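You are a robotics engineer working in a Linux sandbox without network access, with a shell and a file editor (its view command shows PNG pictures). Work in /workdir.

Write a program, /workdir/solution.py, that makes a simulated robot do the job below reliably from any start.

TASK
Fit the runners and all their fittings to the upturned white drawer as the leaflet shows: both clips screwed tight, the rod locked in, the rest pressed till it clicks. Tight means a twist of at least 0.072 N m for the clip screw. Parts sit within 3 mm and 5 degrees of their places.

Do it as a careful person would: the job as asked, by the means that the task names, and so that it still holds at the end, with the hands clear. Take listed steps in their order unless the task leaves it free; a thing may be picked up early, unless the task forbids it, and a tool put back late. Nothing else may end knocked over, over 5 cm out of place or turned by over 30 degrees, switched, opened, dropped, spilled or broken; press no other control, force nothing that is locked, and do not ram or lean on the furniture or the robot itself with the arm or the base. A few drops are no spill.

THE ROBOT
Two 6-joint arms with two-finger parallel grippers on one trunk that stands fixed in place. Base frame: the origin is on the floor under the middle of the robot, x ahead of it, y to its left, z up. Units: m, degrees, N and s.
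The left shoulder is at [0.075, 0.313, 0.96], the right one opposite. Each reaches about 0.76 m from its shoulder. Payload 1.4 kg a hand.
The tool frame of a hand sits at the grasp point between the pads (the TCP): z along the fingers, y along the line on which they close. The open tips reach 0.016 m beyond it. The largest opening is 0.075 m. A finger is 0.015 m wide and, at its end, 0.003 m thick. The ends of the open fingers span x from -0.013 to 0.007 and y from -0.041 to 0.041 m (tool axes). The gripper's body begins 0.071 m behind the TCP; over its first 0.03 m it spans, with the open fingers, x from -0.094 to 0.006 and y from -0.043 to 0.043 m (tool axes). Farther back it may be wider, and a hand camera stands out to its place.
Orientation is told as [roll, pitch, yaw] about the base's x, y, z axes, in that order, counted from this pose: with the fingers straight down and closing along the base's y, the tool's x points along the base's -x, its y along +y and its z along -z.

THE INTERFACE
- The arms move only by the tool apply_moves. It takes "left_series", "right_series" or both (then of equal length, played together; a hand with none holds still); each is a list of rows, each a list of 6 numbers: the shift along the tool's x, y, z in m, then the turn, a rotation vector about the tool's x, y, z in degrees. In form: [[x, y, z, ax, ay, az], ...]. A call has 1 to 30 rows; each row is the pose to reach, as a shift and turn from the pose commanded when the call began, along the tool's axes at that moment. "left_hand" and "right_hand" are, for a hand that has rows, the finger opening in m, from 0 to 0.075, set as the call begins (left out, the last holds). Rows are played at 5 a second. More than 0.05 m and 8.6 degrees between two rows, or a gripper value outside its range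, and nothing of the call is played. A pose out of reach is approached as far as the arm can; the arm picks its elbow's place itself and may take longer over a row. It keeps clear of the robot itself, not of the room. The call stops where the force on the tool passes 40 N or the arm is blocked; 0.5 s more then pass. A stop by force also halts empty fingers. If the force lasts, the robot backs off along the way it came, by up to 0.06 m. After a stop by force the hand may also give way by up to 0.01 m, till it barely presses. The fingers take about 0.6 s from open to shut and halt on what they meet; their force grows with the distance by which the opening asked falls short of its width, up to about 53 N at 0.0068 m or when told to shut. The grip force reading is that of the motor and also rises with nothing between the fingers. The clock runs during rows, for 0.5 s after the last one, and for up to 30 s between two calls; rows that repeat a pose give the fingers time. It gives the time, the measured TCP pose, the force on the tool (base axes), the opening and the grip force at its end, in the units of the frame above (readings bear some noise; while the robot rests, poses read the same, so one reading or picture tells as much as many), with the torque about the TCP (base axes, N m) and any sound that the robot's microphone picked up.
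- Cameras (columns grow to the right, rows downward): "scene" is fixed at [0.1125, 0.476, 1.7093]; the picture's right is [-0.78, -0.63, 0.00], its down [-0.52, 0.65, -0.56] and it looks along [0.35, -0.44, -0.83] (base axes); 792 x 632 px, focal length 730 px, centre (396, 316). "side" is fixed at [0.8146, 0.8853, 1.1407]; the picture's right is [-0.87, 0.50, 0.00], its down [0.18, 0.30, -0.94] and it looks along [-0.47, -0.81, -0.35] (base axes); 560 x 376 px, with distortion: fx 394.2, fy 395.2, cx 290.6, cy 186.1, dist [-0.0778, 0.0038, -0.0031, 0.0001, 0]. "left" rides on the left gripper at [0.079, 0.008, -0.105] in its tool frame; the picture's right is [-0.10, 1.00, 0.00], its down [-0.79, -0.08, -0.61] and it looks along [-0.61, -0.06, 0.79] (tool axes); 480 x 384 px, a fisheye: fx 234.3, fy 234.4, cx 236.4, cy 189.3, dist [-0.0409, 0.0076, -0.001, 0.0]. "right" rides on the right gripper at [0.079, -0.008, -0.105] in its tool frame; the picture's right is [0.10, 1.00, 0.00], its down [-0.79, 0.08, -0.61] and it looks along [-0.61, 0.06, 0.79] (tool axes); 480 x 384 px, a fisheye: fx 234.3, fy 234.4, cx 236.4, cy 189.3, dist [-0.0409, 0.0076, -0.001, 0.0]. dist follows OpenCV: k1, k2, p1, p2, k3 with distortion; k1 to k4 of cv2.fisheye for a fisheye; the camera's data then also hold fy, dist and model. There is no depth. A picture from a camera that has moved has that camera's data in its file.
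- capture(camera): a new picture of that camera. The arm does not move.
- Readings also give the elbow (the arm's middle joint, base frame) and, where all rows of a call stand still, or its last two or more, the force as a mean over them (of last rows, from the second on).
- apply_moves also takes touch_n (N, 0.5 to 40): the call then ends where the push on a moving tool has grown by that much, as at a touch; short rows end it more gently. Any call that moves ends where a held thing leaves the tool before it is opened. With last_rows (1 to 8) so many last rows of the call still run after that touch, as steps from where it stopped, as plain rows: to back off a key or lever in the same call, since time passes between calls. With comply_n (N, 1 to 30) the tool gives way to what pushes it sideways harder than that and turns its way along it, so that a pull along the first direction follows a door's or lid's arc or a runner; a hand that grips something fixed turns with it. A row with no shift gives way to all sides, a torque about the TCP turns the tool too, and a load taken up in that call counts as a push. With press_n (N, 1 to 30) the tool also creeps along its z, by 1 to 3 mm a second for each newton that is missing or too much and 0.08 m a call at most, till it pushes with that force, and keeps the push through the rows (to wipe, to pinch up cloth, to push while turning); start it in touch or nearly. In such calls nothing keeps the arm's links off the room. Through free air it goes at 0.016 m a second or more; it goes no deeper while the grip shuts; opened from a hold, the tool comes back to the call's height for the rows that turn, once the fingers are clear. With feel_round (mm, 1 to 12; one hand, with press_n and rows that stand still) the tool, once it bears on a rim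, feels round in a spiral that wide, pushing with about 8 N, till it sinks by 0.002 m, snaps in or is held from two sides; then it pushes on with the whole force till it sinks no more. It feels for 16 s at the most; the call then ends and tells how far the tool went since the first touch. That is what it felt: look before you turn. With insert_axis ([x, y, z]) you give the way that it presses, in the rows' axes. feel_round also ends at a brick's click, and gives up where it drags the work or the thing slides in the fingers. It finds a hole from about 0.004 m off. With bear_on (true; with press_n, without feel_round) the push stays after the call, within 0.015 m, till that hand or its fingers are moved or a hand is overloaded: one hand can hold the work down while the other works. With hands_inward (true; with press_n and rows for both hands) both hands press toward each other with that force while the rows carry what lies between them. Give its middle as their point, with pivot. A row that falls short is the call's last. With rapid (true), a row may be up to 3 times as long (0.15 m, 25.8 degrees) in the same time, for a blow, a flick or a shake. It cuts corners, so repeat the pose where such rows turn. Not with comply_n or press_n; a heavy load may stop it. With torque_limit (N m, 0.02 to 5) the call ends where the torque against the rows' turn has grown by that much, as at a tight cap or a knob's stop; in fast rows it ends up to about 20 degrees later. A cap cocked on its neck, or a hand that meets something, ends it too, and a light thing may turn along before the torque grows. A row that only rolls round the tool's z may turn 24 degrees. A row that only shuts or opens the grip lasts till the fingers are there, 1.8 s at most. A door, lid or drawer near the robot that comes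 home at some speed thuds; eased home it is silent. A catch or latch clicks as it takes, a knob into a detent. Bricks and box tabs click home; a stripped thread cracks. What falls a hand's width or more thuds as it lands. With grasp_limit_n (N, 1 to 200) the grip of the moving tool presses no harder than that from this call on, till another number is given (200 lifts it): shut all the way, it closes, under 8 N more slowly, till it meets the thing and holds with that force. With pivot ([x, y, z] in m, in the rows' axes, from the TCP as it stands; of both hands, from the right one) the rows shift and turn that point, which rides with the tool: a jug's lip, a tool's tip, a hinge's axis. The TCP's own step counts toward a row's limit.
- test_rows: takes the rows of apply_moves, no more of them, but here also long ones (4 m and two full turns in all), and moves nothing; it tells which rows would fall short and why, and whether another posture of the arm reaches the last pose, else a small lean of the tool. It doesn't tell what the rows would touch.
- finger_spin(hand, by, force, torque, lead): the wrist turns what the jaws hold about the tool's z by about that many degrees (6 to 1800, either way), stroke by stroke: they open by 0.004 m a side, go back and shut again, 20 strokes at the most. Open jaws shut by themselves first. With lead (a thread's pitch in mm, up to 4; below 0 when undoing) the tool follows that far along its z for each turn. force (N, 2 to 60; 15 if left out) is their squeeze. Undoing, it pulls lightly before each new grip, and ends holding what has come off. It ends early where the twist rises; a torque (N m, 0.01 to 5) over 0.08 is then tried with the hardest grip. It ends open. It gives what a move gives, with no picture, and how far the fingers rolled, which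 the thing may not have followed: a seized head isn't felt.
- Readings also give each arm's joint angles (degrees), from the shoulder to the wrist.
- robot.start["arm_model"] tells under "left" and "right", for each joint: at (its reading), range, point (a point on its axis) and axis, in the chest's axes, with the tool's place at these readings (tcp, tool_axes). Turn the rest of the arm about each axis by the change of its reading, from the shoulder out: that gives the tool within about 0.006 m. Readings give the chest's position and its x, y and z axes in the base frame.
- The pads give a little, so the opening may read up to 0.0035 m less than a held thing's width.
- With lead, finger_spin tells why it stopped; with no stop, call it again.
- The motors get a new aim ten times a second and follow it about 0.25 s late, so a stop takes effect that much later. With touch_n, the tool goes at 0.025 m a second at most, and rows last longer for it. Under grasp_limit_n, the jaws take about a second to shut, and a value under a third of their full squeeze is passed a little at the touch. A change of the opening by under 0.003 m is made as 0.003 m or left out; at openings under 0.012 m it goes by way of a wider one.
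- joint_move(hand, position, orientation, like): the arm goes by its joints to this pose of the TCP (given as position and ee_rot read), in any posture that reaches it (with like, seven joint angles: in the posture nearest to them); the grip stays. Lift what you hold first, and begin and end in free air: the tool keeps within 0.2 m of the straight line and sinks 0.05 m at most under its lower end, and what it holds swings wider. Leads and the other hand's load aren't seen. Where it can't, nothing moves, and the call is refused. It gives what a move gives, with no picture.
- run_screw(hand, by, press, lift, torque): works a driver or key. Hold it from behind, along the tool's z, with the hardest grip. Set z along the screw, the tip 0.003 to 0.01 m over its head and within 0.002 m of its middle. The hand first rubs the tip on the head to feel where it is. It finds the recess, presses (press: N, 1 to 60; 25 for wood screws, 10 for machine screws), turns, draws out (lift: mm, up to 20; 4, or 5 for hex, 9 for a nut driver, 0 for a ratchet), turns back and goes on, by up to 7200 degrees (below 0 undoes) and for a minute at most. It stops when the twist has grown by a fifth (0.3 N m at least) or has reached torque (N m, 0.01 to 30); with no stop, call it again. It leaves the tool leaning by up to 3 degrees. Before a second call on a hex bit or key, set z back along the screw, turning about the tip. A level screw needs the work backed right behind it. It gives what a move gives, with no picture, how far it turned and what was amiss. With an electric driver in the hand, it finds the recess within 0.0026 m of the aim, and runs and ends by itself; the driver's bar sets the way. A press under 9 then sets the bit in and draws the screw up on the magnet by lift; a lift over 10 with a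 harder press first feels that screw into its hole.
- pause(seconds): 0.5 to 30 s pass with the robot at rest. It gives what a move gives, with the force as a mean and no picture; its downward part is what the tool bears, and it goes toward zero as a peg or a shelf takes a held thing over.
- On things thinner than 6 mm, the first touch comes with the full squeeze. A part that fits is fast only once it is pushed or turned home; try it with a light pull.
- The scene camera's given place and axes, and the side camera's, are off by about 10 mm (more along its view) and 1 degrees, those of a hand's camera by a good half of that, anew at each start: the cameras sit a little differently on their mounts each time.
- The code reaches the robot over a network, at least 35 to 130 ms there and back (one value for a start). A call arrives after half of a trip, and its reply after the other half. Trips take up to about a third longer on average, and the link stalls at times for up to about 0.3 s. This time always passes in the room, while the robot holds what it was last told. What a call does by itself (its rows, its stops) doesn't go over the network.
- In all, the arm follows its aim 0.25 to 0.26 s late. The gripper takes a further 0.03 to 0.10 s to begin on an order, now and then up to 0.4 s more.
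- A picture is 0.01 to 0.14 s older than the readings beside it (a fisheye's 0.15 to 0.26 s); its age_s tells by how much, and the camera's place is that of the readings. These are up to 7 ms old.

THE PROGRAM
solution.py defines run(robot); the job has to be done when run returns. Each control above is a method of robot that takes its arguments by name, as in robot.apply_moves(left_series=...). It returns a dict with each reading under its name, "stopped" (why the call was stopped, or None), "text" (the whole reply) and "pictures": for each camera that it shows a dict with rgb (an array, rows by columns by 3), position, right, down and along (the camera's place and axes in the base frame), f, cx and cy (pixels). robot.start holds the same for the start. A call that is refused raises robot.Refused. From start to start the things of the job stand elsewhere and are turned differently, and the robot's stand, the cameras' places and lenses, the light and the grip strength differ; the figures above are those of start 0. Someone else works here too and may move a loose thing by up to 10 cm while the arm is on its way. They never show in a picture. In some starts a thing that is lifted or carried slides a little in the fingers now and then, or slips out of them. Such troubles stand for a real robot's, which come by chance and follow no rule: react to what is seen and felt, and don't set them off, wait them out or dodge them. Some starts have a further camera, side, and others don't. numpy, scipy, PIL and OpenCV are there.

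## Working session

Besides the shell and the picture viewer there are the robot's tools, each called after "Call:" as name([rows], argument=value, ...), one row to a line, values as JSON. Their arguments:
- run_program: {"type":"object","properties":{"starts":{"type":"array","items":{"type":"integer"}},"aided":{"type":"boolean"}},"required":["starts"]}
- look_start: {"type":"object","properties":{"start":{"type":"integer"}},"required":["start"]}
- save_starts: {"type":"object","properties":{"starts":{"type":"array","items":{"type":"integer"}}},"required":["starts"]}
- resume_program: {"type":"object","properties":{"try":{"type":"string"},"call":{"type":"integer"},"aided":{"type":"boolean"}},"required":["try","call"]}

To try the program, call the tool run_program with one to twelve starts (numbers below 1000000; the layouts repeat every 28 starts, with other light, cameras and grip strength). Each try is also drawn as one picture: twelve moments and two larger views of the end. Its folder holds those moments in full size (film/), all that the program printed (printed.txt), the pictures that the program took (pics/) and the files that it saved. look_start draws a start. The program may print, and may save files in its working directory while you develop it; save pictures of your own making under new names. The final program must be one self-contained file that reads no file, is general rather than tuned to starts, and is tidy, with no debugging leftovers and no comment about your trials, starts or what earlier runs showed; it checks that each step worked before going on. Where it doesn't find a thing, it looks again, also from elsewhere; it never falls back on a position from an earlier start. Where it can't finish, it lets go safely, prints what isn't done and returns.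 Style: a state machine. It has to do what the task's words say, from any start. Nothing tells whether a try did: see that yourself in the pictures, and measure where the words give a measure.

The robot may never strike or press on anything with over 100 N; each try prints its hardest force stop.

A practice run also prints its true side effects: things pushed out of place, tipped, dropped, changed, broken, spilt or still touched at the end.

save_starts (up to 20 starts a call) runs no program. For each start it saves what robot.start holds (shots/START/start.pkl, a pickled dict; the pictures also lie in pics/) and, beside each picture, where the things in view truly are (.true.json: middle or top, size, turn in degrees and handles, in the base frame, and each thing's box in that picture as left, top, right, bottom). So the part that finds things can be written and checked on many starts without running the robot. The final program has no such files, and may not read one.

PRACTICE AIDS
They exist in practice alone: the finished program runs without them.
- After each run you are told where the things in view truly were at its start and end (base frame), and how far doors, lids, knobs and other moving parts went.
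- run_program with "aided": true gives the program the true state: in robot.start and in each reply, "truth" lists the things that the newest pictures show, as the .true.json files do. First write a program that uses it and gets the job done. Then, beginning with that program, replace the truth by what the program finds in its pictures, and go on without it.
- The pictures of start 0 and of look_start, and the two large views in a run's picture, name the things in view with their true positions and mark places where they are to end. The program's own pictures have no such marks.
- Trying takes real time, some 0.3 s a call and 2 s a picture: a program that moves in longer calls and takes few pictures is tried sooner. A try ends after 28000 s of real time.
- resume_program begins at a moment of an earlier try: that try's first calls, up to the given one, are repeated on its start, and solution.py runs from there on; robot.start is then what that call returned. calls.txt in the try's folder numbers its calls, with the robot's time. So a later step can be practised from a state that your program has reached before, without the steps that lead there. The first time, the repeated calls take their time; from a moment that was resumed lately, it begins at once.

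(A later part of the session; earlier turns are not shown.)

Call:
run_program(starts=[610,611,612,613,614,615,616,617,618,619,620,621], aided=true)

```text
start 610: the program ran to its end; ended at 2697 s after 1223 calls; force stops 0; side effects: none; picture: runs/038_start610/film.png
truly, at the start (base frame, m): left locking clip middle [0.288, 0.22, 0.741], turned -90.0 degrees; right locking clip middle [0.288, -0.35, 0.741], turned -90.0 degrees; pinion rod middle [0.403, 0.33, 0.756], turned 0.0 degrees; clip screw middle [0.268, 0.28, 0.739], turned -90.0 degrees; release lever middle [0.372, 0.22, 0.743], turned -90.0 degrees; height wheel middle [0.438, 0.38, 0.731], turned 179.0 degrees; left runner middle [0.403, 0.147, 0.754], turned -90.0 degrees; end buffer middle [0.216, 0.257, 0.728], turned -117.0 degrees; soft close damper middle [0.469, 0.21, 0.743], turned -90.0 degrees; white rod bearing middle [0.597, 0.001, 0.731], turned 129.0 degrees; rod lock middle [0.508, 0.265, 0.74], turned -90.0 degrees; clip screw middle [0.268, -0.41, 0.739], turned -90.0 degrees; release lever middle [0.372, -0.35, 0.743], turned -90.0 degrees; height wheel middle [0.218, -0.332, 0.728], turned -17.0 degrees; right runner middle [0.403, -0.277, 0.754], turned -90.0 degrees; end buffer middle [0.216, -0.372, 0.728], turned 15.0 degrees
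truly, at the end (base frame, m): left locking clip middle [0.305, 0.001, 0.808], turned -90.0 degrees; right locking clip middle [0.306, -0.143, 0.808], turned -89.0 degrees; pinion rod middle [0.493, -0.069, 0.839], turned 91.0 degrees; clip screw middle [0.293, 0.001, 0.81], turned -72.0 degrees; release lever middle [0.318, -0.013, 0.823], turned -89.0 degrees; height wheel middle [0.317, 0.013, 0.819], turned 168.0 degrees; left runner middle [0.398, 0.044, 0.821], turned -89.0 degrees; end buffer middle [0.298, 0.043, 0.831], turned 31.0 degrees; soft close damper middle [0.393, 0.044, 0.832], turned -89.0 degrees; white rod bearing middle [0.492, 0.045, 0.835], turned 90.0 degrees; rod lock middle [0.492, 0.045, 0.851], turned -89.0 degrees; clip screw middle [0.294, -0.143, 0.81], turned -169.0 degrees; release lever middle [0.319, -0.129, 0.823], turned -89.0 degrees; height wheel middle [0.318, -0.155, 0.819], turned -117.0 degrees; right runner middle [0.4, -0.184, 0.821], turned -89.0 degrees; end buffer middle [0.3, -0.185, 0.831], turned -100.0 degrees
left: [] troubles 3 sim 2697 calls 1223 real 3406 cpu 177 rs

start 611: the program ran to its end; ended at 2506 s after 1174 calls; force stops 1, the hardest at 40 N; side effects: none; picture: runs/038_start611/film.png
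truly, at the start (base frame, m): left locking clip middle [0.388, 0.32, 0.741], turned -90.0 degrees; right locking clip middle [0.388, -0.25, 0.741], turned -90.0 degrees; pinion rod middle [0.503, 0.43, 0.756], turned 0.0 degrees; clip screw middle [0.368, 0.38, 0.739], turned -90.0 degrees; release lever middle [0.695, 0.362, 0.727], turned 163.0 degrees; height wheel middle [0.423, 0.38, 0.739], turned -90.0 degrees; left runner middle [0.503, 0.247, 0.754], turned -90.0 degrees; end buffer middle [0.473, 0.479, 0.728], turned -158.0 degrees; soft close damper middle [0.569, 0.31, 0.743], turned -90.0 degrees; white rod bearing middle [0.543, 0.365, 0.746], turned -90.0 degrees; rod lock middle [0.608, 0.365, 0.74], turned -90.0 degrees; release lever middle [0.472, -0.25, 0.743], turned -90.0 degrees; height wheel middle [0.688, -0.208, 0.728], turned -129.0 degrees; right runner middle [0.503, -0.177, 0.754], turned -90.0 degrees; end buffer middle [0.315, -0.08, 0.728], turned 130.0 degrees; soft close damper middle [0.568, -0.24, 0.743], turned -90.0 degrees
truly, at the end (base frame, m): left locking clip middle [0.42, 0.109, 0.808], turned -88.0 degrees; right locking clip middle [0.423, -0.034, 0.808], turned -89.0 degrees; pinion rod middle [0.608, 0.042, 0.839], turned -88.0 degrees; clip screw middle [0.408, 0.109, 0.81], turned -133.0 degrees; release lever middle [0.433, 0.095, 0.823], turned -89.0 degrees; height wheel middle [0.432, 0.121, 0.819], turned 1.0 degrees; left runner middle [0.512, 0.154, 0.821], turned -89.0 degrees; end buffer middle [0.412, 0.151, 0.831], turned 101.0 degrees; soft close damper middle [0.507, 0.153, 0.832], turned -88.0 degrees; white rod bearing middle [0.606, 0.156, 0.835], turned -88.0 degrees; rod lock middle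 [0.606, 0.156, 0.851], turned -88.0 degrees; release lever middle [0.436, -0.02, 0.823], turned -89.0 degrees; height wheel middle [0.435, -0.046, 0.819], turned 48.0 degrees; right runner middle [0.518, -0.074, 0.821], turned -88.0 degrees; end buffer middle [0.418, -0.077, 0.831], turned 100.0 degrees; soft close damper middle [0.513, -0.074, 0.832], turned -88.0 degrees
left: [] troubles 1 sim 2506 calls 1174 real 2959 cpu 118 rs

start 612: the program ran to its end; ended at 2002 s after 908 calls; force stops 0; side effects: none; picture: runs/038_start612/film.png
truly, at the start (base frame, m): left locking clip middle [0.388, 0.32, 0.741], turned -90.0 degrees; right locking clip middle [0.388, -0.25, 0.741], turned -90.0 degrees; pinion rod middle [0.503, 0.431, 0.756], turned 0.0 degrees; clip screw middle [0.368, 0.38, 0.739], turned -90.0 degrees; release lever middle [0.472, 0.32, 0.743], turned -90.0 degrees; height wheel middle [0.423, 0.38, 0.739], turned -90.0 degrees; left runner middle [0.503, 0.247, 0.754], turned -90.0 degrees; end buffer middle [0.428, 0.493, 0.728], turned -152.0 degrees; soft close damper middle [0.568, 0.31, 0.743], turned -90.0 degrees; white rod bearing middle [0.564, 0.49, 0.731], turned -66.0 degrees; rod lock middle [0.608, 0.365, 0.74], turned -90.0 degrees; release lever middle [0.312, -0.317, 0.727], turned -16.0 degrees; height wheel middle [0.423, -0.31, 0.739], turned -90.0 degrees; right runner middle [0.503, -0.177, 0.754], turned -90.0 degrees; end buffer middle [0.317, -0.351, 0.731], turned 142.0 degrees; soft close damper middle [0.696, -0.207, 0.728], turned -156.0 degrees
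truly, at the end (base frame, m): left locking clip middle [0.415, 0.105, 0.808], turned -90.0 degrees; right locking clip middle [0.415, -0.04, 0.808], turned -90.0 degrees; pinion rod middle [0.602, 0.034, 0.839], turned -90.0 degrees; clip screw middle [0.403, 0.104, 0.81], turned 175.0 degrees; release lever middle [0.428, 0.091, 0.823], turned -89.0 degrees; height wheel middle [0.427, 0.117, 0.819], turned -15.0 degrees; left runner middle [0.508, 0.147, 0.821], turned -90.0 degrees; end buffer middle [0.408, 0.146, 0.831], turned -171.0 degrees; soft close damper middle [0.503, 0.147, 0.832], turned -89.0 degrees; white rod bearing middle [0.602, 0.147, 0.835], turned 90.0 degrees; rod lock middle [0.602, 0.147, 0.851], turned -90.0 degrees; release lever middle [0.428, -0.026, 0.823], turned -88.0 degrees; height wheel middle [0.427, -0.052, 0.819], turned -30.0 degrees; right runner middle [0.509, -0.081, 0.821], turned -90.0 degrees; end buffer middle [0.409, -0.082, 0.831], turned -1.0 degrees; soft close damper middle [0.504, -0.081, 0.832], turned -90.0 degrees
left: [] troubles 0 sim 2002 calls 908 real 2358 cpu 91 rss

start 613: the program ran to its end; ended at 1997 s after 903 calls; force stops 1, the hardest at 40 N; side effects: none; picture: runs/038_start613/film.png
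truly, at the start (base frame, m): left locking clip middle [0.338, 0.32, 0.741], turned -90.0 degrees; right locking clip middle [0.338, -0.25, 0.741], turned -90.0 degrees; pinion rod middle [0.453, 0.431, 0.756], turned 0.0 degrees; clip screw middle [0.318, 0.38, 0.739], turned -90.0 degrees; release lever middle [0.422, 0.32, 0.743], turned -90.0 degrees; height wheel middle [0.373, 0.38, 0.739], turned -90.0 degrees; left runner middle [0.453, 0.247, 0.754], turned -90.0 degrees; end buffer middle [0.375, 0.476, 0.728], turned 89.0 degrees; soft close damper middle [0.518, 0.31, 0.743], turned -90.0 degrees; white rod bearing middle [0.539, 0.488, 0.731], turned 98.0 degrees; rod lock middle [0.558, 0.365, 0.74], turned -90.0 degrees; clip screw middle [0.318, -0.31, 0.739], turned -90.0 degrees; release lever middle [0.422, -0.25, 0.743], turned -90.0 degrees; height wheel middle [0.269, -0.297, 0.729], turned 82.0 degrees; right runner middle [0.453, -0.177, 0.754], turned -90.0 degrees; end buffer middle [0.428, -0.31, 0.741], turned -90.0 degrees
truly, at the end (base frame, m): left locking clip middle [0.365, 0.107, 0.808], turned -90.0 degrees; right locking clip middle [0.364, -0.036, 0.808], turned -90.0 degrees; pinion rod middle [0.552, 0.037, 0.839], turned -90.0 degrees; clip screw middle [0.353, 0.108, 0.81], turned 120.0 degrees; release lever middle [0.378, 0.093, 0.823], turned -89.0 degrees; height wheel middle [0.377, 0.119, 0.819], turned -179.0 degrees; left runner middle [0.458, 0.15, 0.821], turned -90.0 degrees; end buffer middle [0.358, 0.149, 0.831], turned 99.0 degrees; soft close damper middle [0.453, 0.15, 0.832], turned -90.0 degrees; white rod bearing middle [0.552, 0.15, 0.835], turned 90.0 degrees; rod lock middle [0.552, 0.15,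 0.851], turned -90.0 degrees; clip screw middle [0.353, -0.036, 0.81], turned -110.0 degrees; release lever middle [0.377, -0.022, 0.823], turned -90.0 degrees; height wheel middle [0.376, -0.048, 0.819], turned 5.0 degrees; right runner middle [0.458, -0.078, 0.821], turned -90.0 degrees; end buffer middle [0.358, -0.078, 0.831], turned -45.0 degrees
left: [] troubles 4 sim 1996 calls 903 real 2646 cpu 82 rss

start 614: the program ran to its end; ended at 2007 s after 893 calls; force stops 1, the hardest at 40 N; side effects: none; picture: runs/038_start614/film.png
truly, at the start (base frame, m): left locking clip middle [0.388, 0.32, 0.741], turned -90.0 degrees; right locking clip middle [0.388, -0.25, 0.741], turned -90.0 degrees; pinion rod middle [0.503, 0.43, 0.756], turned 0.0 degrees; clip screw middle [0.368, 0.38, 0.739], turned -90.0 degrees; release lever middle [0.472, 0.32, 0.743], turned -90.0 degrees; height wheel middle [0.414, 0.473, 0.729], turned -46.0 degrees; left runner middle [0.503, 0.247, 0.754], turned -90.0 degrees; end buffer middle [0.696, 0.347, 0.728], turned 55.0 degrees; soft close damper middle [0.569, 0.31, 0.743], turned -90.0 degrees; white rod bearing middle [0.548, 0.484, 0.731], turned 174.0 degrees; rod lock middle [0.608, 0.365, 0.74], turned -90.0 degrees; clip screw middle [0.368, -0.31, 0.739], turned -90.0 degrees; release lever middle [0.472, -0.25, 0.743], turned -90.0 degrees; height wheel middle [0.32, -0.336, 0.729], turned 98.0 degrees; right runner middle [0.503, -0.177, 0.754], turned -90.0 degrees; end buffer middle [0.709, -0.244, 0.728], turned 69.0 degrees
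truly, at the end (base frame, m): left locking clip middle [0.414, 0.106, 0.808], turned -90.0 degrees; right locking clip middle [0.414, -0.037, 0.808], turned -90.0 degrees; pinion rod middle [0.601, 0.035, 0.839], turned -90.0 degrees; clip screw middle [0.402, 0.106, 0.81], turned -98.0 degrees; release lever middle [0.427, 0.092, 0.823], turned -90.0 degrees; height wheel middle [0.426, 0.118, 0.819], turned 83.0 degrees; left runner middle [0.507, 0.148, 0.821], turned -90.0 degrees; end buffer middle [0.407, 0.148, 0.831], turned 137.0 degrees; soft close damper middle [0.503, 0.148, 0.832], turned -90.0 degrees; white rod bearing middle [0.601, 0.148, 0.835], turned -90.0 degrees; rod lock middle [0.601, 0.148, 0.851], turned -90.0 degrees; release lever middle [0.427, -0.023, 0.823], turned -90.0 degrees; height wheel middle [0.426, -0.049, 0.819], turned 180.0 degrees; right runner middle [0.507, -0.08, 0.821], turned -90.0 degrees; end buffer middle [0.407, -0.08, 0.831], turned 96.0 degrees; soft close damper middle [0.503, -0.08, 0.832], turned -90.0 degrees
left: [] troubles 1 sim 2007 calls 893 real 2431 cpu 81 rss

start 615: the program ran to its end; ended at 1971 s after 935 calls; force stops 20, the hardest at 61 N; side effects: none; picture: runs/038_start615/film.png
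truly, at the start (base frame, m): left locking clip middle [0.288, 0.32, 0.741], turned -90.0 degrees; right locking clip middle [0.288, -0.25, 0.741], turned -90.0 degrees; pinion rod middle [0.403, 0.43, 0.756], turned 0.0 degrees; clip screw middle [0.268, 0.38, 0.739], turned -90.0 degrees; release lever middle [0.372, 0.32, 0.743], turned -90.0 degrees; height wheel middle [0.323, 0.38, 0.739], turned -90.0 degrees; left runner middle [0.403, 0.247, 0.754], turned -90.0 degrees; end buffer middle [0.378, 0.38, 0.741], turned -90.0 degrees; soft close damper middle [0.469, 0.31, 0.743], turned -90.0 degrees; white rod bearing middle [0.24, 0.48, 0.731], turned -172.0 degrees; rod lock middle [0.508, 0.365, 0.74], turned -90.0 degrees; clip screw middle [0.268, -0.31, 0.739], turned -90.0 degrees; release lever middle [0.387, -0.406, 0.727], turned -122.0 degrees; height wheel middle [0.593, -0.185, 0.731], turned -90.0 degrees; right runner middle [0.403, -0.177, 0.754], turned -90.0 degrees; end buffer middle [0.213, -0.222, 0.728], turned -9.0 degrees
truly, at the end (base frame, m): left locking clip middle [0.317, 0.105, 0.808], turned -90.0 degrees; right locking clip middle [0.318, -0.039, 0.808], turned -90.0 degrees; pinion rod middle [0.504, 0.035, 0.839], turned -90.0 degrees; clip screw middle [0.305, 0.105, 0.81], turned -96.0 degrees; release lever middle [0.331, 0.091, 0.823], turned -89.0 degrees; height wheel middle [0.329, 0.117, 0.819], turned -89.0 degrees; left runner middle [0.41, 0.148, 0.821], turned -90.0 degrees; end buffer middle [0.31, 0.147, 0.831], turned -60.0 degrees; soft close damper middle [0.405, 0.148, 0.832], turned -89.0 degrees; white rod bearing middle [0.504, 0.148, 0.835], turned 91.0 degrees; rod lock middle [0.504, 0.148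, 0.851], turned -89.0 degrees; clip screw middle [0.306, -0.039, 0.81], turned -26.0 degrees; release lever middle [0.331, -0.025, 0.823], turned -89.0 degrees; height wheel middle [0.33, -0.051, 0.819], turned 133.0 degrees; right runner middle [0.411, -0.08, 0.821], turned -90.0 degrees; end buffer middle [0.311, -0.081, 0.831], turned -113.0 degrees
left: [] troubles 16 sim 1971 calls 935 real 2372 cpu 64 rss

start 616: the program ran to its end; ended at 2707 s after 1257 calls; force stops 1, the hardest at 40 N; side effects: none; picture: runs/038_start616/film.png
truly, at the start (base frame, m): left locking clip middle [0.388, 0.34, 0.741], turned -90.0 degrees; right locking clip middle [0.388, -0.23, 0.741], turned -90.0 degrees; pinion rod middle [0.503, 0.451, 0.756], turned 0.0 degrees; clip screw middle [0.368, 0.4, 0.739], turned -90.0 degrees; release lever middle [0.7, 0.24, 0.727], turned -86.0 degrees; height wheel middle [0.423, 0.4, 0.739], turned -90.0 degrees; left runner middle [0.503, 0.267, 0.754], turned -90.0 degrees; end buffer middle [0.691, 0.403, 0.728], turned 44.0 degrees; soft close damper middle [0.568, 0.33, 0.743], turned -90.0 degrees; white rod bearing middle [0.701, 0.15, 0.731], turned -22.0 degrees; rod lock middle [0.608, 0.385, 0.74], turned -90.0 degrees; clip screw middle [0.368, -0.29, 0.739], turned -90.0 degrees; release lever middle [0.472, -0.23, 0.743], turned -90.0 degrees; height wheel middle [0.423, -0.29, 0.739], turned -90.0 degrees; right runner middle [0.503, -0.157, 0.754], turned -90.0 degrees; end buffer middle [0.696, -0.283, 0.728], turned -33.0 degrees
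truly, at the end (base frame, m): left locking clip middle [0.41, 0.119, 0.808], turned -90.0 degrees; right locking clip middle [0.41, -0.025, 0.808], turned -90.0 degrees; pinion rod middle [0.597, 0.046, 0.839], turned -90.0 degrees; clip screw middle [0.398, 0.118, 0.81], turned -150.0 degrees; release lever middle [0.423, 0.105, 0.823], turned -89.0 degrees; height wheel middle [0.422, 0.131, 0.819], turned -180.0 degrees; left runner middle [0.503, 0.16, 0.821], turned -90.0 degrees; end buffer middle [0.403, 0.16, 0.831], turned 153.0 degrees; soft close damper middle [0.498, 0.16, 0.832], turned -90.0 degrees; white rod bearing middle [0.597, 0.161, 0.835], turned 90.0 degrees; rod lock middle [0.597, 0.161, 0.851], turned 90.0 degrees; release lever middle [0.423, -0.011, 0.823], turned -90.0 degrees; height wheel middle [0.422, -0.037, 0.819], turned -179.0 degrees; right runner middle [0.503, -0.067, 0.821], turned -90.0 degrees; end buffer middle [0.403, -0.067, 0.831], turned -104.0 degrees; soft close damper middle [0.499, -0.067, 0.832], turned -90.0 degrees
left: [] troubles 2 sim 2707 calls 1257 real 3261 cpu 157 rs

start 617: the program ran to its end; ended at 3635 s after 1736 calls; force stops 1, the hardest at 40 N; side effects: none; picture: runs/038_start617/film.png
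truly, at the start (base frame, m): left locking clip middle [0.388, 0.22, 0.741], turned -90.0 degrees; right locking clip middle [0.388, -0.35, 0.741], turned -90.0 degrees; pinion rod middle [0.503, 0.33, 0.756], turned 0.0 degrees; clip screw middle [0.368, 0.28, 0.739], turned -90.0 degrees; release lever middle [0.692, 0.131, 0.727], turned -10.0 degrees; height wheel middle [0.553, 0.381, 0.731], turned 175.0 degrees; left runner middle [0.503, 0.147, 0.754], turned -90.0 degrees; end buffer middle [0.316, 0.209, 0.728], turned -178.0 degrees; soft close damper middle [0.569, 0.21, 0.743], turned -90.0 degrees; white rod bearing middle [0.543, 0.265, 0.746], turned -90.0 degrees; rod lock middle [0.608, 0.265, 0.74], turned -90.0 degrees; clip screw middle [0.368, -0.41, 0.739], turned -90.0 degrees; release lever middle [0.687, -0.373, 0.727], turned -20.0 degrees; height wheel middle [0.423, -0.41, 0.739], turned -90.0 degrees; right runner middle [0.503, -0.277, 0.754], turned -90.0 degrees; end buffer middle [0.69, -0.217, 0.728], turned -108.0 degrees
truly, at the end (base frame, m): left locking clip middle [0.414, -0.011, 0.808], turned -91.0 degrees; right locking clip middle [0.412, -0.155, 0.808], turned -91.0 degrees; pinion rod middle [0.6, -0.084, 0.839], turned -91.0 degrees; release lever middle [0.426, -0.025, 0.823], turned -91.0 degrees; height wheel middle [0.426, 0.001, 0.819], turned -166.0 degrees; left runner middle [0.507, 0.03, 0.821], turned -90.0 degrees; end buffer middle [0.407, 0.031, 0.831], turned 98.0 degrees; soft close damper middle [0.503, 0.03, 0.832], turned -90.0 degrees; white rod bearing middle [0.601, 0.029, 0.835], turned -90.0 degrees; rod lock middle [0.601, 0.029, 0.851], turned -91.0 degrees; release lever middle [0.425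, -0.141, 0.823], turned -91.0 degrees; height wheel middle [0.424, -0.167, 0.819], turned -30.0 degrees; right runner middle [0.505, -0.198, 0.821], turned -91.0 degrees; end buffer middle [0.405, -0.197, 0.831], turned -38.0 degrees; soft close damper middle [0.5, -0.198, 0.832], turned -90.0 degrees; black rod bearing middle [0.599, -0.199, 0.835], turned -90.0 degrees
left: [] troubles 3 sim 3635 calls 1736 real 4272 cpu 264 rs

start 618: the program ran to its end; ended at 2128 s after 950 calls; force stops 1, the hardest at 80 N; side effects: none; picture: runs/038_start618/film.png
truly, at the start (base frame, m): left locking clip middle [0.338, 0.27, 0.741], turned -90.0 degrees; right locking clip middle [0.338, -0.3, 0.741], turned -90.0 degrees; pinion rod middle [0.453, 0.381, 0.756], turned 0.0 degrees; clip screw middle [0.318, 0.33, 0.739], turned -90.0 degrees; release lever middle [0.43, 0.437, 0.727], turned -88.0 degrees; height wheel middle [0.373, 0.33, 0.739], turned -90.0 degrees; left runner middle [0.453, 0.197, 0.754], turned -90.0 degrees; end buffer middle [0.346, 0.432, 0.728], turned -115.0 degrees; soft close damper middle [0.518, 0.26, 0.743], turned -90.0 degrees; white rod bearing middle [0.529, 0.436, 0.731], turned -140.0 degrees; rod lock middle [0.651, 0.329, 0.727], turned -61.0 degrees; release lever middle [0.422, -0.3, 0.743], turned -90.0 degrees; height wheel middle [0.461, -0.468, 0.731], turned 2.0 degrees; right runner middle [0.453, -0.227, 0.754], turned -90.0 degrees; end buffer middle [0.639, -0.11, 0.728], turned -7.0 degrees; soft close damper middle [0.518, -0.29, 0.743], turned -90.0 degrees
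truly, at the end (base frame, m): left locking clip middle [0.37, 0.055, 0.808], turned -90.0 degrees; right locking clip middle [0.371, -0.089, 0.808], turned -90.0 degrees; pinion rod middle [0.557, -0.016, 0.839], turned -89.0 degrees; clip screw middle [0.358, 0.055, 0.81], turned -137.0 degrees; release lever middle [0.383, 0.041, 0.823], turned -89.0 degrees; height wheel middle [0.382, 0.067, 0.819], turned -179.0 degrees; left runner middle [0.462, 0.098, 0.821], turned -89.0 degrees; end buffer middle [0.362, 0.097, 0.831], turned -17.0 degrees; soft close damper middle [0.458, 0.098, 0.832], turned -89.0 degrees; white rod bearing middle [0.556, 0.098, 0.835], turned 90.0 degrees; rod lock middle [0.556, 0.098, 0.851], turned -89.0 degrees; clip screw middle [0.359, -0.089, 0.81], turned -127.0 degrees; release lever middle [0.383, -0.075, 0.823], turned -89.0 degrees; height wheel middle [0.383, -0.101, 0.819], turned -62.0 degrees; right runner middle [0.464, -0.13, 0.821], turned -89.0 degrees; end buffer middle [0.364, -0.131, 0.831], turned -81.0 degrees
left: [] troubles 1 sim 2128 calls 950 real 2583 cpu 95 rss

start 619: the program ran to its end; ended at 2645 s after 1250 calls; force stops 0; side effects: none; picture: runs/038_start619/film.png
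truly, at the start (base frame, m): left locking clip middle [0.684, 0.045, 0.738], turned 55.0 degrees; right locking clip middle [0.388, -0.4, 0.741], turned -90.0 degrees; pinion rod middle [0.503, 0.28, 0.756], turned 0.0 degrees; clip screw middle [0.368, 0.23, 0.739], turned -90.0 degrees; release lever middle [0.472, 0.17, 0.743], turned -90.0 degrees; height wheel middle [0.436, 0.324, 0.728], turned -152.0 degrees; left runner middle [0.503, 0.097, 0.754], turned -90.0 degrees; end buffer middle [0.692, 0.222, 0.728], turned 124.0 degrees; soft close damper middle [0.569, 0.16, 0.743], turned -90.0 degrees; white rod bearing middle [0.57, 0.327, 0.736], turned 89.0 degrees; rod lock middle [0.608, 0.215, 0.74], turned -90.0 degrees; release lever middle [0.472, -0.4, 0.743], turned -90.0 degrees; height wheel middle [0.423, -0.46, 0.739], turned -90.0 degrees; right runner middle [0.503, -0.327, 0.754], turned -90.0 degrees; end buffer middle [0.414, -0.56, 0.731], turned -92.0 degrees; soft close damper middle [0.692, -0.504, 0.728], turned 137.0 degrees
truly, at the end (base frame, m): left locking clip middle [0.399, -0.06, 0.808], turned -89.0 degrees; right locking clip middle [0.402, -0.204, 0.808], turned -89.0 degrees; pinion rod middle [0.587, -0.128, 0.839], turned -89.0 degrees; clip screw middle [0.387, -0.06, 0.81], turned -172.0 degrees; release lever middle [0.412, -0.074, 0.823], turned -89.0 degrees; height wheel middle [0.41, -0.048, 0.819], turned 50.0 degrees; left runner middle [0.491, -0.017, 0.821], turned -89.0 degrees; end buffer middle [0.391, -0.019, 0.831], turned -143.0 degrees; soft close damper middle [0.487, -0.017, 0.832], turned -89.0 degrees; white rod bearing middle [0.585, -0.015, 0.835], turned 91.0 degrees; rod lock middle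 [0.585, -0.015, 0.851], turned -89.0 degrees; clip screw middle [0.389, -0.204, 0.81], turned -129.0 degrees; release lever middle [0.414, -0.19, 0.823], turned -89.0 degrees; height wheel middle [0.414, -0.216, 0.819], turned -27.0 degrees; right runner middle [0.495, -0.245, 0.821], turned -89.0 degrees; end buffer middle [0.395, -0.246, 0.831], turned -113.0 degrees
left: [] troubles 0 sim 2645 calls 1250 real 3039 cpu 133 rs

start 620: the program ran to its end; ended at 1709 s after 760 calls; force stops 0; side effects: none; picture: runs/038_start620/film.png
truly, at the start (base frame, m): left locking clip middle [0.238, 0.17, 0.741], turned -90.0 degrees; right locking clip middle [0.238, -0.4, 0.741], turned -90.0 degrees; pinion rod middle [0.353, 0.28, 0.756], turned 0.0 degrees; clip screw middle [0.218, 0.23, 0.739], turned -90.0 degrees; release lever middle [0.322, 0.17, 0.743], turned -90.0 degrees; height wheel middle [0.273, 0.23, 0.739], turned -90.0 degrees; left runner middle [0.353, 0.097, 0.754], turned -90.0 degrees; end buffer middle [0.418, 0.329, 0.728], turned 139.0 degrees; soft close damper middle [0.419, 0.16, 0.743], turned -90.0 degrees; white rod bearing middle [0.544, 0.117, 0.731], turned -5.0 degrees; rod lock middle [0.458, 0.215, 0.74], turned -90.0 degrees; clip screw middle [0.218, -0.46, 0.739], turned -90.0 degrees; release lever middle [0.322, -0.4, 0.743], turned -90.0 degrees; height wheel middle [0.273, -0.46, 0.739], turned -90.0 degrees; right runner middle [0.353, -0.327, 0.754], turned -90.0 degrees; end buffer middle [0.207, -0.56, 0.731], turned -96.0 degrees
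truly, at the end (base frame, m): left locking clip middle [0.265, -0.042, 0.808], turned -90.0 degrees; right locking clip middle [0.265, -0.186, 0.808], turned -90.0 degrees; pinion rod middle [0.451, -0.114, 0.839], turned -90.0 degrees; clip screw middle [0.253, -0.043, 0.81], turned 111.0 degrees; release lever middle [0.278, -0.057, 0.823], turned -90.0 degrees; height wheel middle [0.277, -0.031, 0.819], turned 135.0 degrees; left runner middle [0.358, -0.001, 0.821], turned -90.0 degrees; end buffer middle [0.258, -0.001, 0.831], turned 104.0 degrees; soft close damper middle [0.354, -0.001, 0.832], turned -90.0 degrees; white rod bearing middle [0.452, -0.001, 0.835], turned 90.0 degrees; rod lock middle [0.452, -0.001, 0.851], turned -90.0 degrees; clip screw middle [0.252, -0.187, 0.81], turned 14.0 degrees; release lever middle [0.278, -0.172, 0.823], turned -90.0 degrees; height wheel middle [0.277, -0.198, 0.819], turned -30.0 degrees; right runner middle [0.357, -0.229, 0.821], turned -90.0 degrees; end buffer middle [0.257, -0.229, 0.831], turned -23.0 degrees
left: [] troubles 0 sim 1709 calls 760 real 2131 cpu 57 rss

start 621: the program ran to its end; ended at 2297 s after 1044 calls; force stops 0; side effects: none; picture: runs/038_start621/film.png
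truly, at the start (base frame, m): left locking clip middle [0.338, 0.32, 0.741], turned -90.0 degrees; right locking clip middle [0.338, -0.25, 0.741], turned -90.0 degrees; pinion rod middle [0.453, 0.43, 0.756], turned 0.0 degrees; clip screw middle [0.318, 0.38, 0.739], turned -90.0 degrees; release lever middle [0.422, 0.32, 0.743], turned -90.0 degrees; height wheel middle [0.669, 0.409, 0.728], turned 94.0 degrees; left runner middle [0.453, 0.247, 0.754], turned -90.0 degrees; end buffer middle [0.375, 0.479, 0.728], turned 130.0 degrees; soft close damper middle [0.646, 0.333, 0.728], turned 178.0 degrees; white rod bearing middle [0.493, 0.365, 0.746], turned -90.0 degrees; rod lock middle [0.558, 0.365, 0.74], turned -90.0 degrees; release lever middle [0.422, -0.25, 0.743], turned -90.0 degrees; height wheel middle [0.269, -0.332, 0.728], turned -14.0 degrees; right runner middle [0.453, -0.177, 0.754], turned -90.0 degrees; end buffer middle [0.64, -0.349, 0.728], turned 113.0 degrees; soft close damper middle [0.518, -0.24, 0.743], turned -90.0 degrees
truly, at the end (base frame, m): left locking clip middle [0.372, 0.105, 0.808], turned -89.0 degrees; right locking clip middle [0.373, -0.038, 0.808], turned -89.0 degrees; pinion rod middle [0.559, 0.038, 0.839], turned -89.0 degrees; clip screw middle [0.359, 0.105, 0.81], turned -102.0 degrees; release lever middle [0.385, 0.091, 0.823], turned -89.0 degrees; height wheel middle [0.384, 0.117, 0.819], turned -180.0 degrees; left runner middle [0.464, 0.149, 0.821], turned -89.0 degrees; end buffer middle [0.364, 0.147, 0.831], turned 86.0 degrees; soft close damper middle [0.459, 0.149, 0.832], turned -89.0 degrees; white rod bearing middle [0.558, 0.15, 0.835], turned -89.0 degrees; rod lock middle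 [0.558, 0.15, 0.851], turned -89.0 degrees; clip screw middle [0.362, -0.039, 0.81], turned 140.0 degrees; release lever middle [0.386, -0.024, 0.823], turned -90.0 degrees; height wheel middle [0.385, -0.05, 0.819], turned -167.0 degrees; right runner middle [0.467, -0.079, 0.821], turned -89.0 degrees; end buffer middle [0.367, -0.08, 0.831], turned -72.0 degrees
left: [] troubles 1 sim 2297 calls 1044 real 2812 cpu 124 rs
```

```bash
cd /workdir
grep -n "TROUBLE" runs/038_start6*/log.txt | cut -c1-220; grep -n -i "stop" runs/038_start618/log.txt | head; grep -n -i "stop" runs/038_start618/calls.txt | head
```

```text
runs/038_start610/log.txt:366: 1119 TROUBLE drag Trouble() (drag)
runs/038_start610/log.txt:373: 1146 TROUBLE drag Trouble() (drag)
runs/038_start610/log.txt:380: 1169 TROUBLE drag Trouble() (drag)
runs/038_start611/log.txt:479: 1294 TROUBLE grasp Trouble() (grasp hover)
runs/038_start613/log.txt:367: 1151 TROUBLE lay Trouble() (lay)
runs/038_start613/log.txt:386: 1208 TROUBLE drag Trouble() (drag)
runs/038_start613/log.txt:393: 1234 TROUBLE drag Trouble() (drag)
runs/038_start613/log.txt:400: 1256 TROUBLE drag Trouble() (drag)
runs/038_start614/log.txt:443: 1215 TROUBLE grasp Trouble() (grasp reach)
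runs/038_start615/log.txt:354: 1050 TROUBLE lay Trouble() (lay hover)
runs/038_start615/log.txt:363: 1078 TROUBLE lay Trouble() (lay inspect look_at)
runs/038_start615/log.txt:366: 1083 TROUBLE recover Trouble() (recover rise)
runs/038_start615/log.txt:369: 1088 TROUBLE recover Trouble() (recover rise)
runs/038_start615/log.txt:372: 1094 TROUBLE recover Trouble() (recover rise)
runs/038_start615/log.txt:381: 1104 TROUBLE recover Trouble() (recover rise)
runs/038_start615/log.txt:390: 1114 TROUBLE recover Trouble() (recover rise)
runs/038_start615/log.txt:394: 1120 TROUBLE recover Trouble() (recover rise)
runs/038_start615/log.txt:403: 1130 TROUBLE recover Trouble() (recover rise)
runs/038_start615/log.txt:409: 1143 TROUBLE grasp Trouble() (grasp hover)
runs/038_start615/log.txt:418: 1154 TROUBLE recover Trouble() (recover rise)
runs/038_start615/log.txt:424: 1168 TROUBLE grasp Trouble() (grasp hover)
runs/038_start615/log.txt:430: 1182 TROUBLE grasp Trouble() (grasp hover)
runs/038_start615/log.txt:433: 1188 TROUBLE recover Trouble() (recover rise)
runs/038_start615/log.txt:436: 1194 TROUBLE recover Trouble() (recover rise)
runs/038_start615/log.txt:438: 1200 TROUBLE recover Trouble() (recover rise)
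runs/038_start616/log.txt:366:  984 TROUBLE grasp Trouble() (grasp reach)
runs/038_start616/log.txt:1084: 2419 TROUBLE lay Trouble() (lay hover)
runs/038_start617/log.txt:269:  832 TROUBLE tighten Trouble() (tighten twist trail)
runs/038_start617/log.txt:846: 1900 TROUBLE grasp Trouble() (grasp reach)
runs/038_start617/log.txt:965: 2158 TROUBLE insert Trouble() (insert hover go)
runs/038_start618/log.txt:746: 1815 TROUBLE find Trouble() (find look_at)
runs/038_start621/log.txt:561: 1450 TROUBLE carry Trouble() (carry holding)
181:   #206 t=467 apply_moves {'stopped': 'stopped in row 3 (right hand): the torque grew by the amount asked; the commanded pose is now the measured one', 'stopped in row 3 (right hand)': 'the torque grew by the amount asked; the commanded pose is now the measured one'}
745:   #800 t=1815 apply_moves {'stopped': "stopped in row 5 (left hand): the force on the tool passed its limit at 80 N (the readings are from after the stop) (hand on the robot's body); the commanded pose is now the measured one", 'stopped in row 5 (left hand)': "the force on the tool passed its limit at 80 N (the readings are from after the stop) (hand on the robot's body); the commanded pose is now the measured one"}
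```

```bash
cd /workdir && python tools/brief.py runs/038_start615 runs/038_start618 runs/038_start617 2>&1 | cut -c1-200
```

```text
# runs/038_start615
   90 +42  left clip:  Stg.pc
  132 +42  right clip:  Stg.pc
  174 +287 right screw:  Stg.4c =s19xT
  461 +352 left screw:  Stg.c =s23T
  813 +38  left lever:  Stg.Pc
  851 +39  left wheel:  Stg.Pc
  890 +137 right lever:  Ltg_ Ltg.10Pc
 1027 +298 right wheel:  Ltg!_!8 Lt!! Lt! Lt!4 Lt ? Ltg..Pc
 1325 +48  right runner:  Stg..Pc
 1373 +95  left runner:  St Stg.4pPc
 1468 +38  left damper:  Stg.Pc
 1506 +37  left buffer:  Stg.Pc
 1543 +37  right damper:  Stg.Pc
 1580 +53  right buffer:  LND ?
 1633 +16  left bearing:  ?
 1649 +44  right buffer:  Ltg.Pc
 1693 +46  right bearing:  Stg.pPc
 1739 +52  left bearing:  Ltg..pPc
 1791 +46  rod:  Stg.pc
 1837 +37  right lock:  Stg.Pc
 1874 +97  left lock:  Stg..PcD
# runs/038_start618
  123 +39  left clip:  Stg.pc
  162 +44  right clip:  Stg.pc
  206 +295 right screw:  Stg.c =s20xT
  501 +345 left screw:  Stg..c =s23T
  846 +104 left lever:  Ltg_ Ltg.4Pc
  950 +35  left wheel:  Stg.Pc
  985 +39  right lever:  Stg.Pc
 1024 +77  right wheel:  Ltg_ Ltg.Pc
 1101 +50  right runner:  Stg...Pc
 1151 +42  left runner:  Stg.Pc
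 1193 +41  left damper:  Stg..Pc
 1234 +178 left buffer:  Ltg_ Ltg_ Ltg.p4c =tgPc
 1412 +41  right damper:  Stg.Pc
 1453 +69  right buffer:  LND ?
 1522 +9   right bearing:  ?
 1531 +17  left bearing:  ?
 1548 +11  left lock:  ?
 1559 +93  right buffer:  LRg_ Ltg.Pc
 1652 +109 right bearing:  Ltg_ Ltg..pPc
 1761 +150 left bearing:  Ltg_ Lt ?! ? Ltg..ppPc
 1911 +43  rod:  Stg.pc
 1954 +86  right lock:  St Stg.Pc
 2040 +88  left lock:  Ltg.PcD
# runs/038_start617
  118 +47  left clip:  Stg..pc
  165 +57  right clip:  Stg...pc
  222 +305 right screw:  Stg..c =s21xT
  527 +388 left screw:  Stg.c =s19x! =s4T
  915 +0   left lever:  LN
  915 +39  left buffer:  Ltg_
  954 +60  left lever:  LND ?
 1014 +11  left wheel:  ?
 1025 +17  right lever:  ?
 1042 +11  right buffer:  ?
 1053 +13  right bearing:  ?
 1066 +107 left lever:  LR ? LRD ?
 1173 +19  left wheel:  ?
 1192 +15  right lever:  ?
 1207 +9   right buffer:  ?
 1216 +12  right bearing:  ?
 1228 +92  left lever:  LR0 ? LtD ?
 1320 +11  left wheel:  ?
 1331 +16  right lever:  ?
 1347 +10  right buffer:  ?
 1357 +21  right bearing:  ?
 1378 +307 left lever:  Ltg_ Ltg_ Lt ? Lt ? Ltg_ Ltg_ Ltg..Pc
 1685 +141 left wheel:  Ltg_ Ltg.p4.p4c =tgPc
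 1826 +184 right lever:  LRg_ Lt ? Lt! Lt ? Ltg.p4c =tgPc
 2010 +36  right wheel:  Stg.Pc
 2046 +46  right runner:  Stg.pPc
 2092 +507 left runner:  St Stg! ? Lt ? Ltg_ Ltg_ Ltg_ Ltg...pPc
 2599 +38  left damper:  Stg..Pc
 2637 +85  left buffer:  Ltg_ Ltg..Pc
 2722 +58  right damper:  Stg.5c
 2780 +78  right buffer:  LtD ?
 2858 +16  right bearing:  ?
 2874 +124 right buffer:  Ltk ? LtD ?
 2998 +12  right bearing:  ?
 3010 +137 right buffer:  Lt ? Ltg_ Ltg.p4c
 3147 +93  right bearing:  Ltg_ Ltg..pPc
 3240 +48  left bearing:  Stg.pPc
 3288 +72  rod:  Stg.p..pc
 3360 +57  right lock:  Stg..Pc
 3417 +218 left lock:  Stg...PcD4
```

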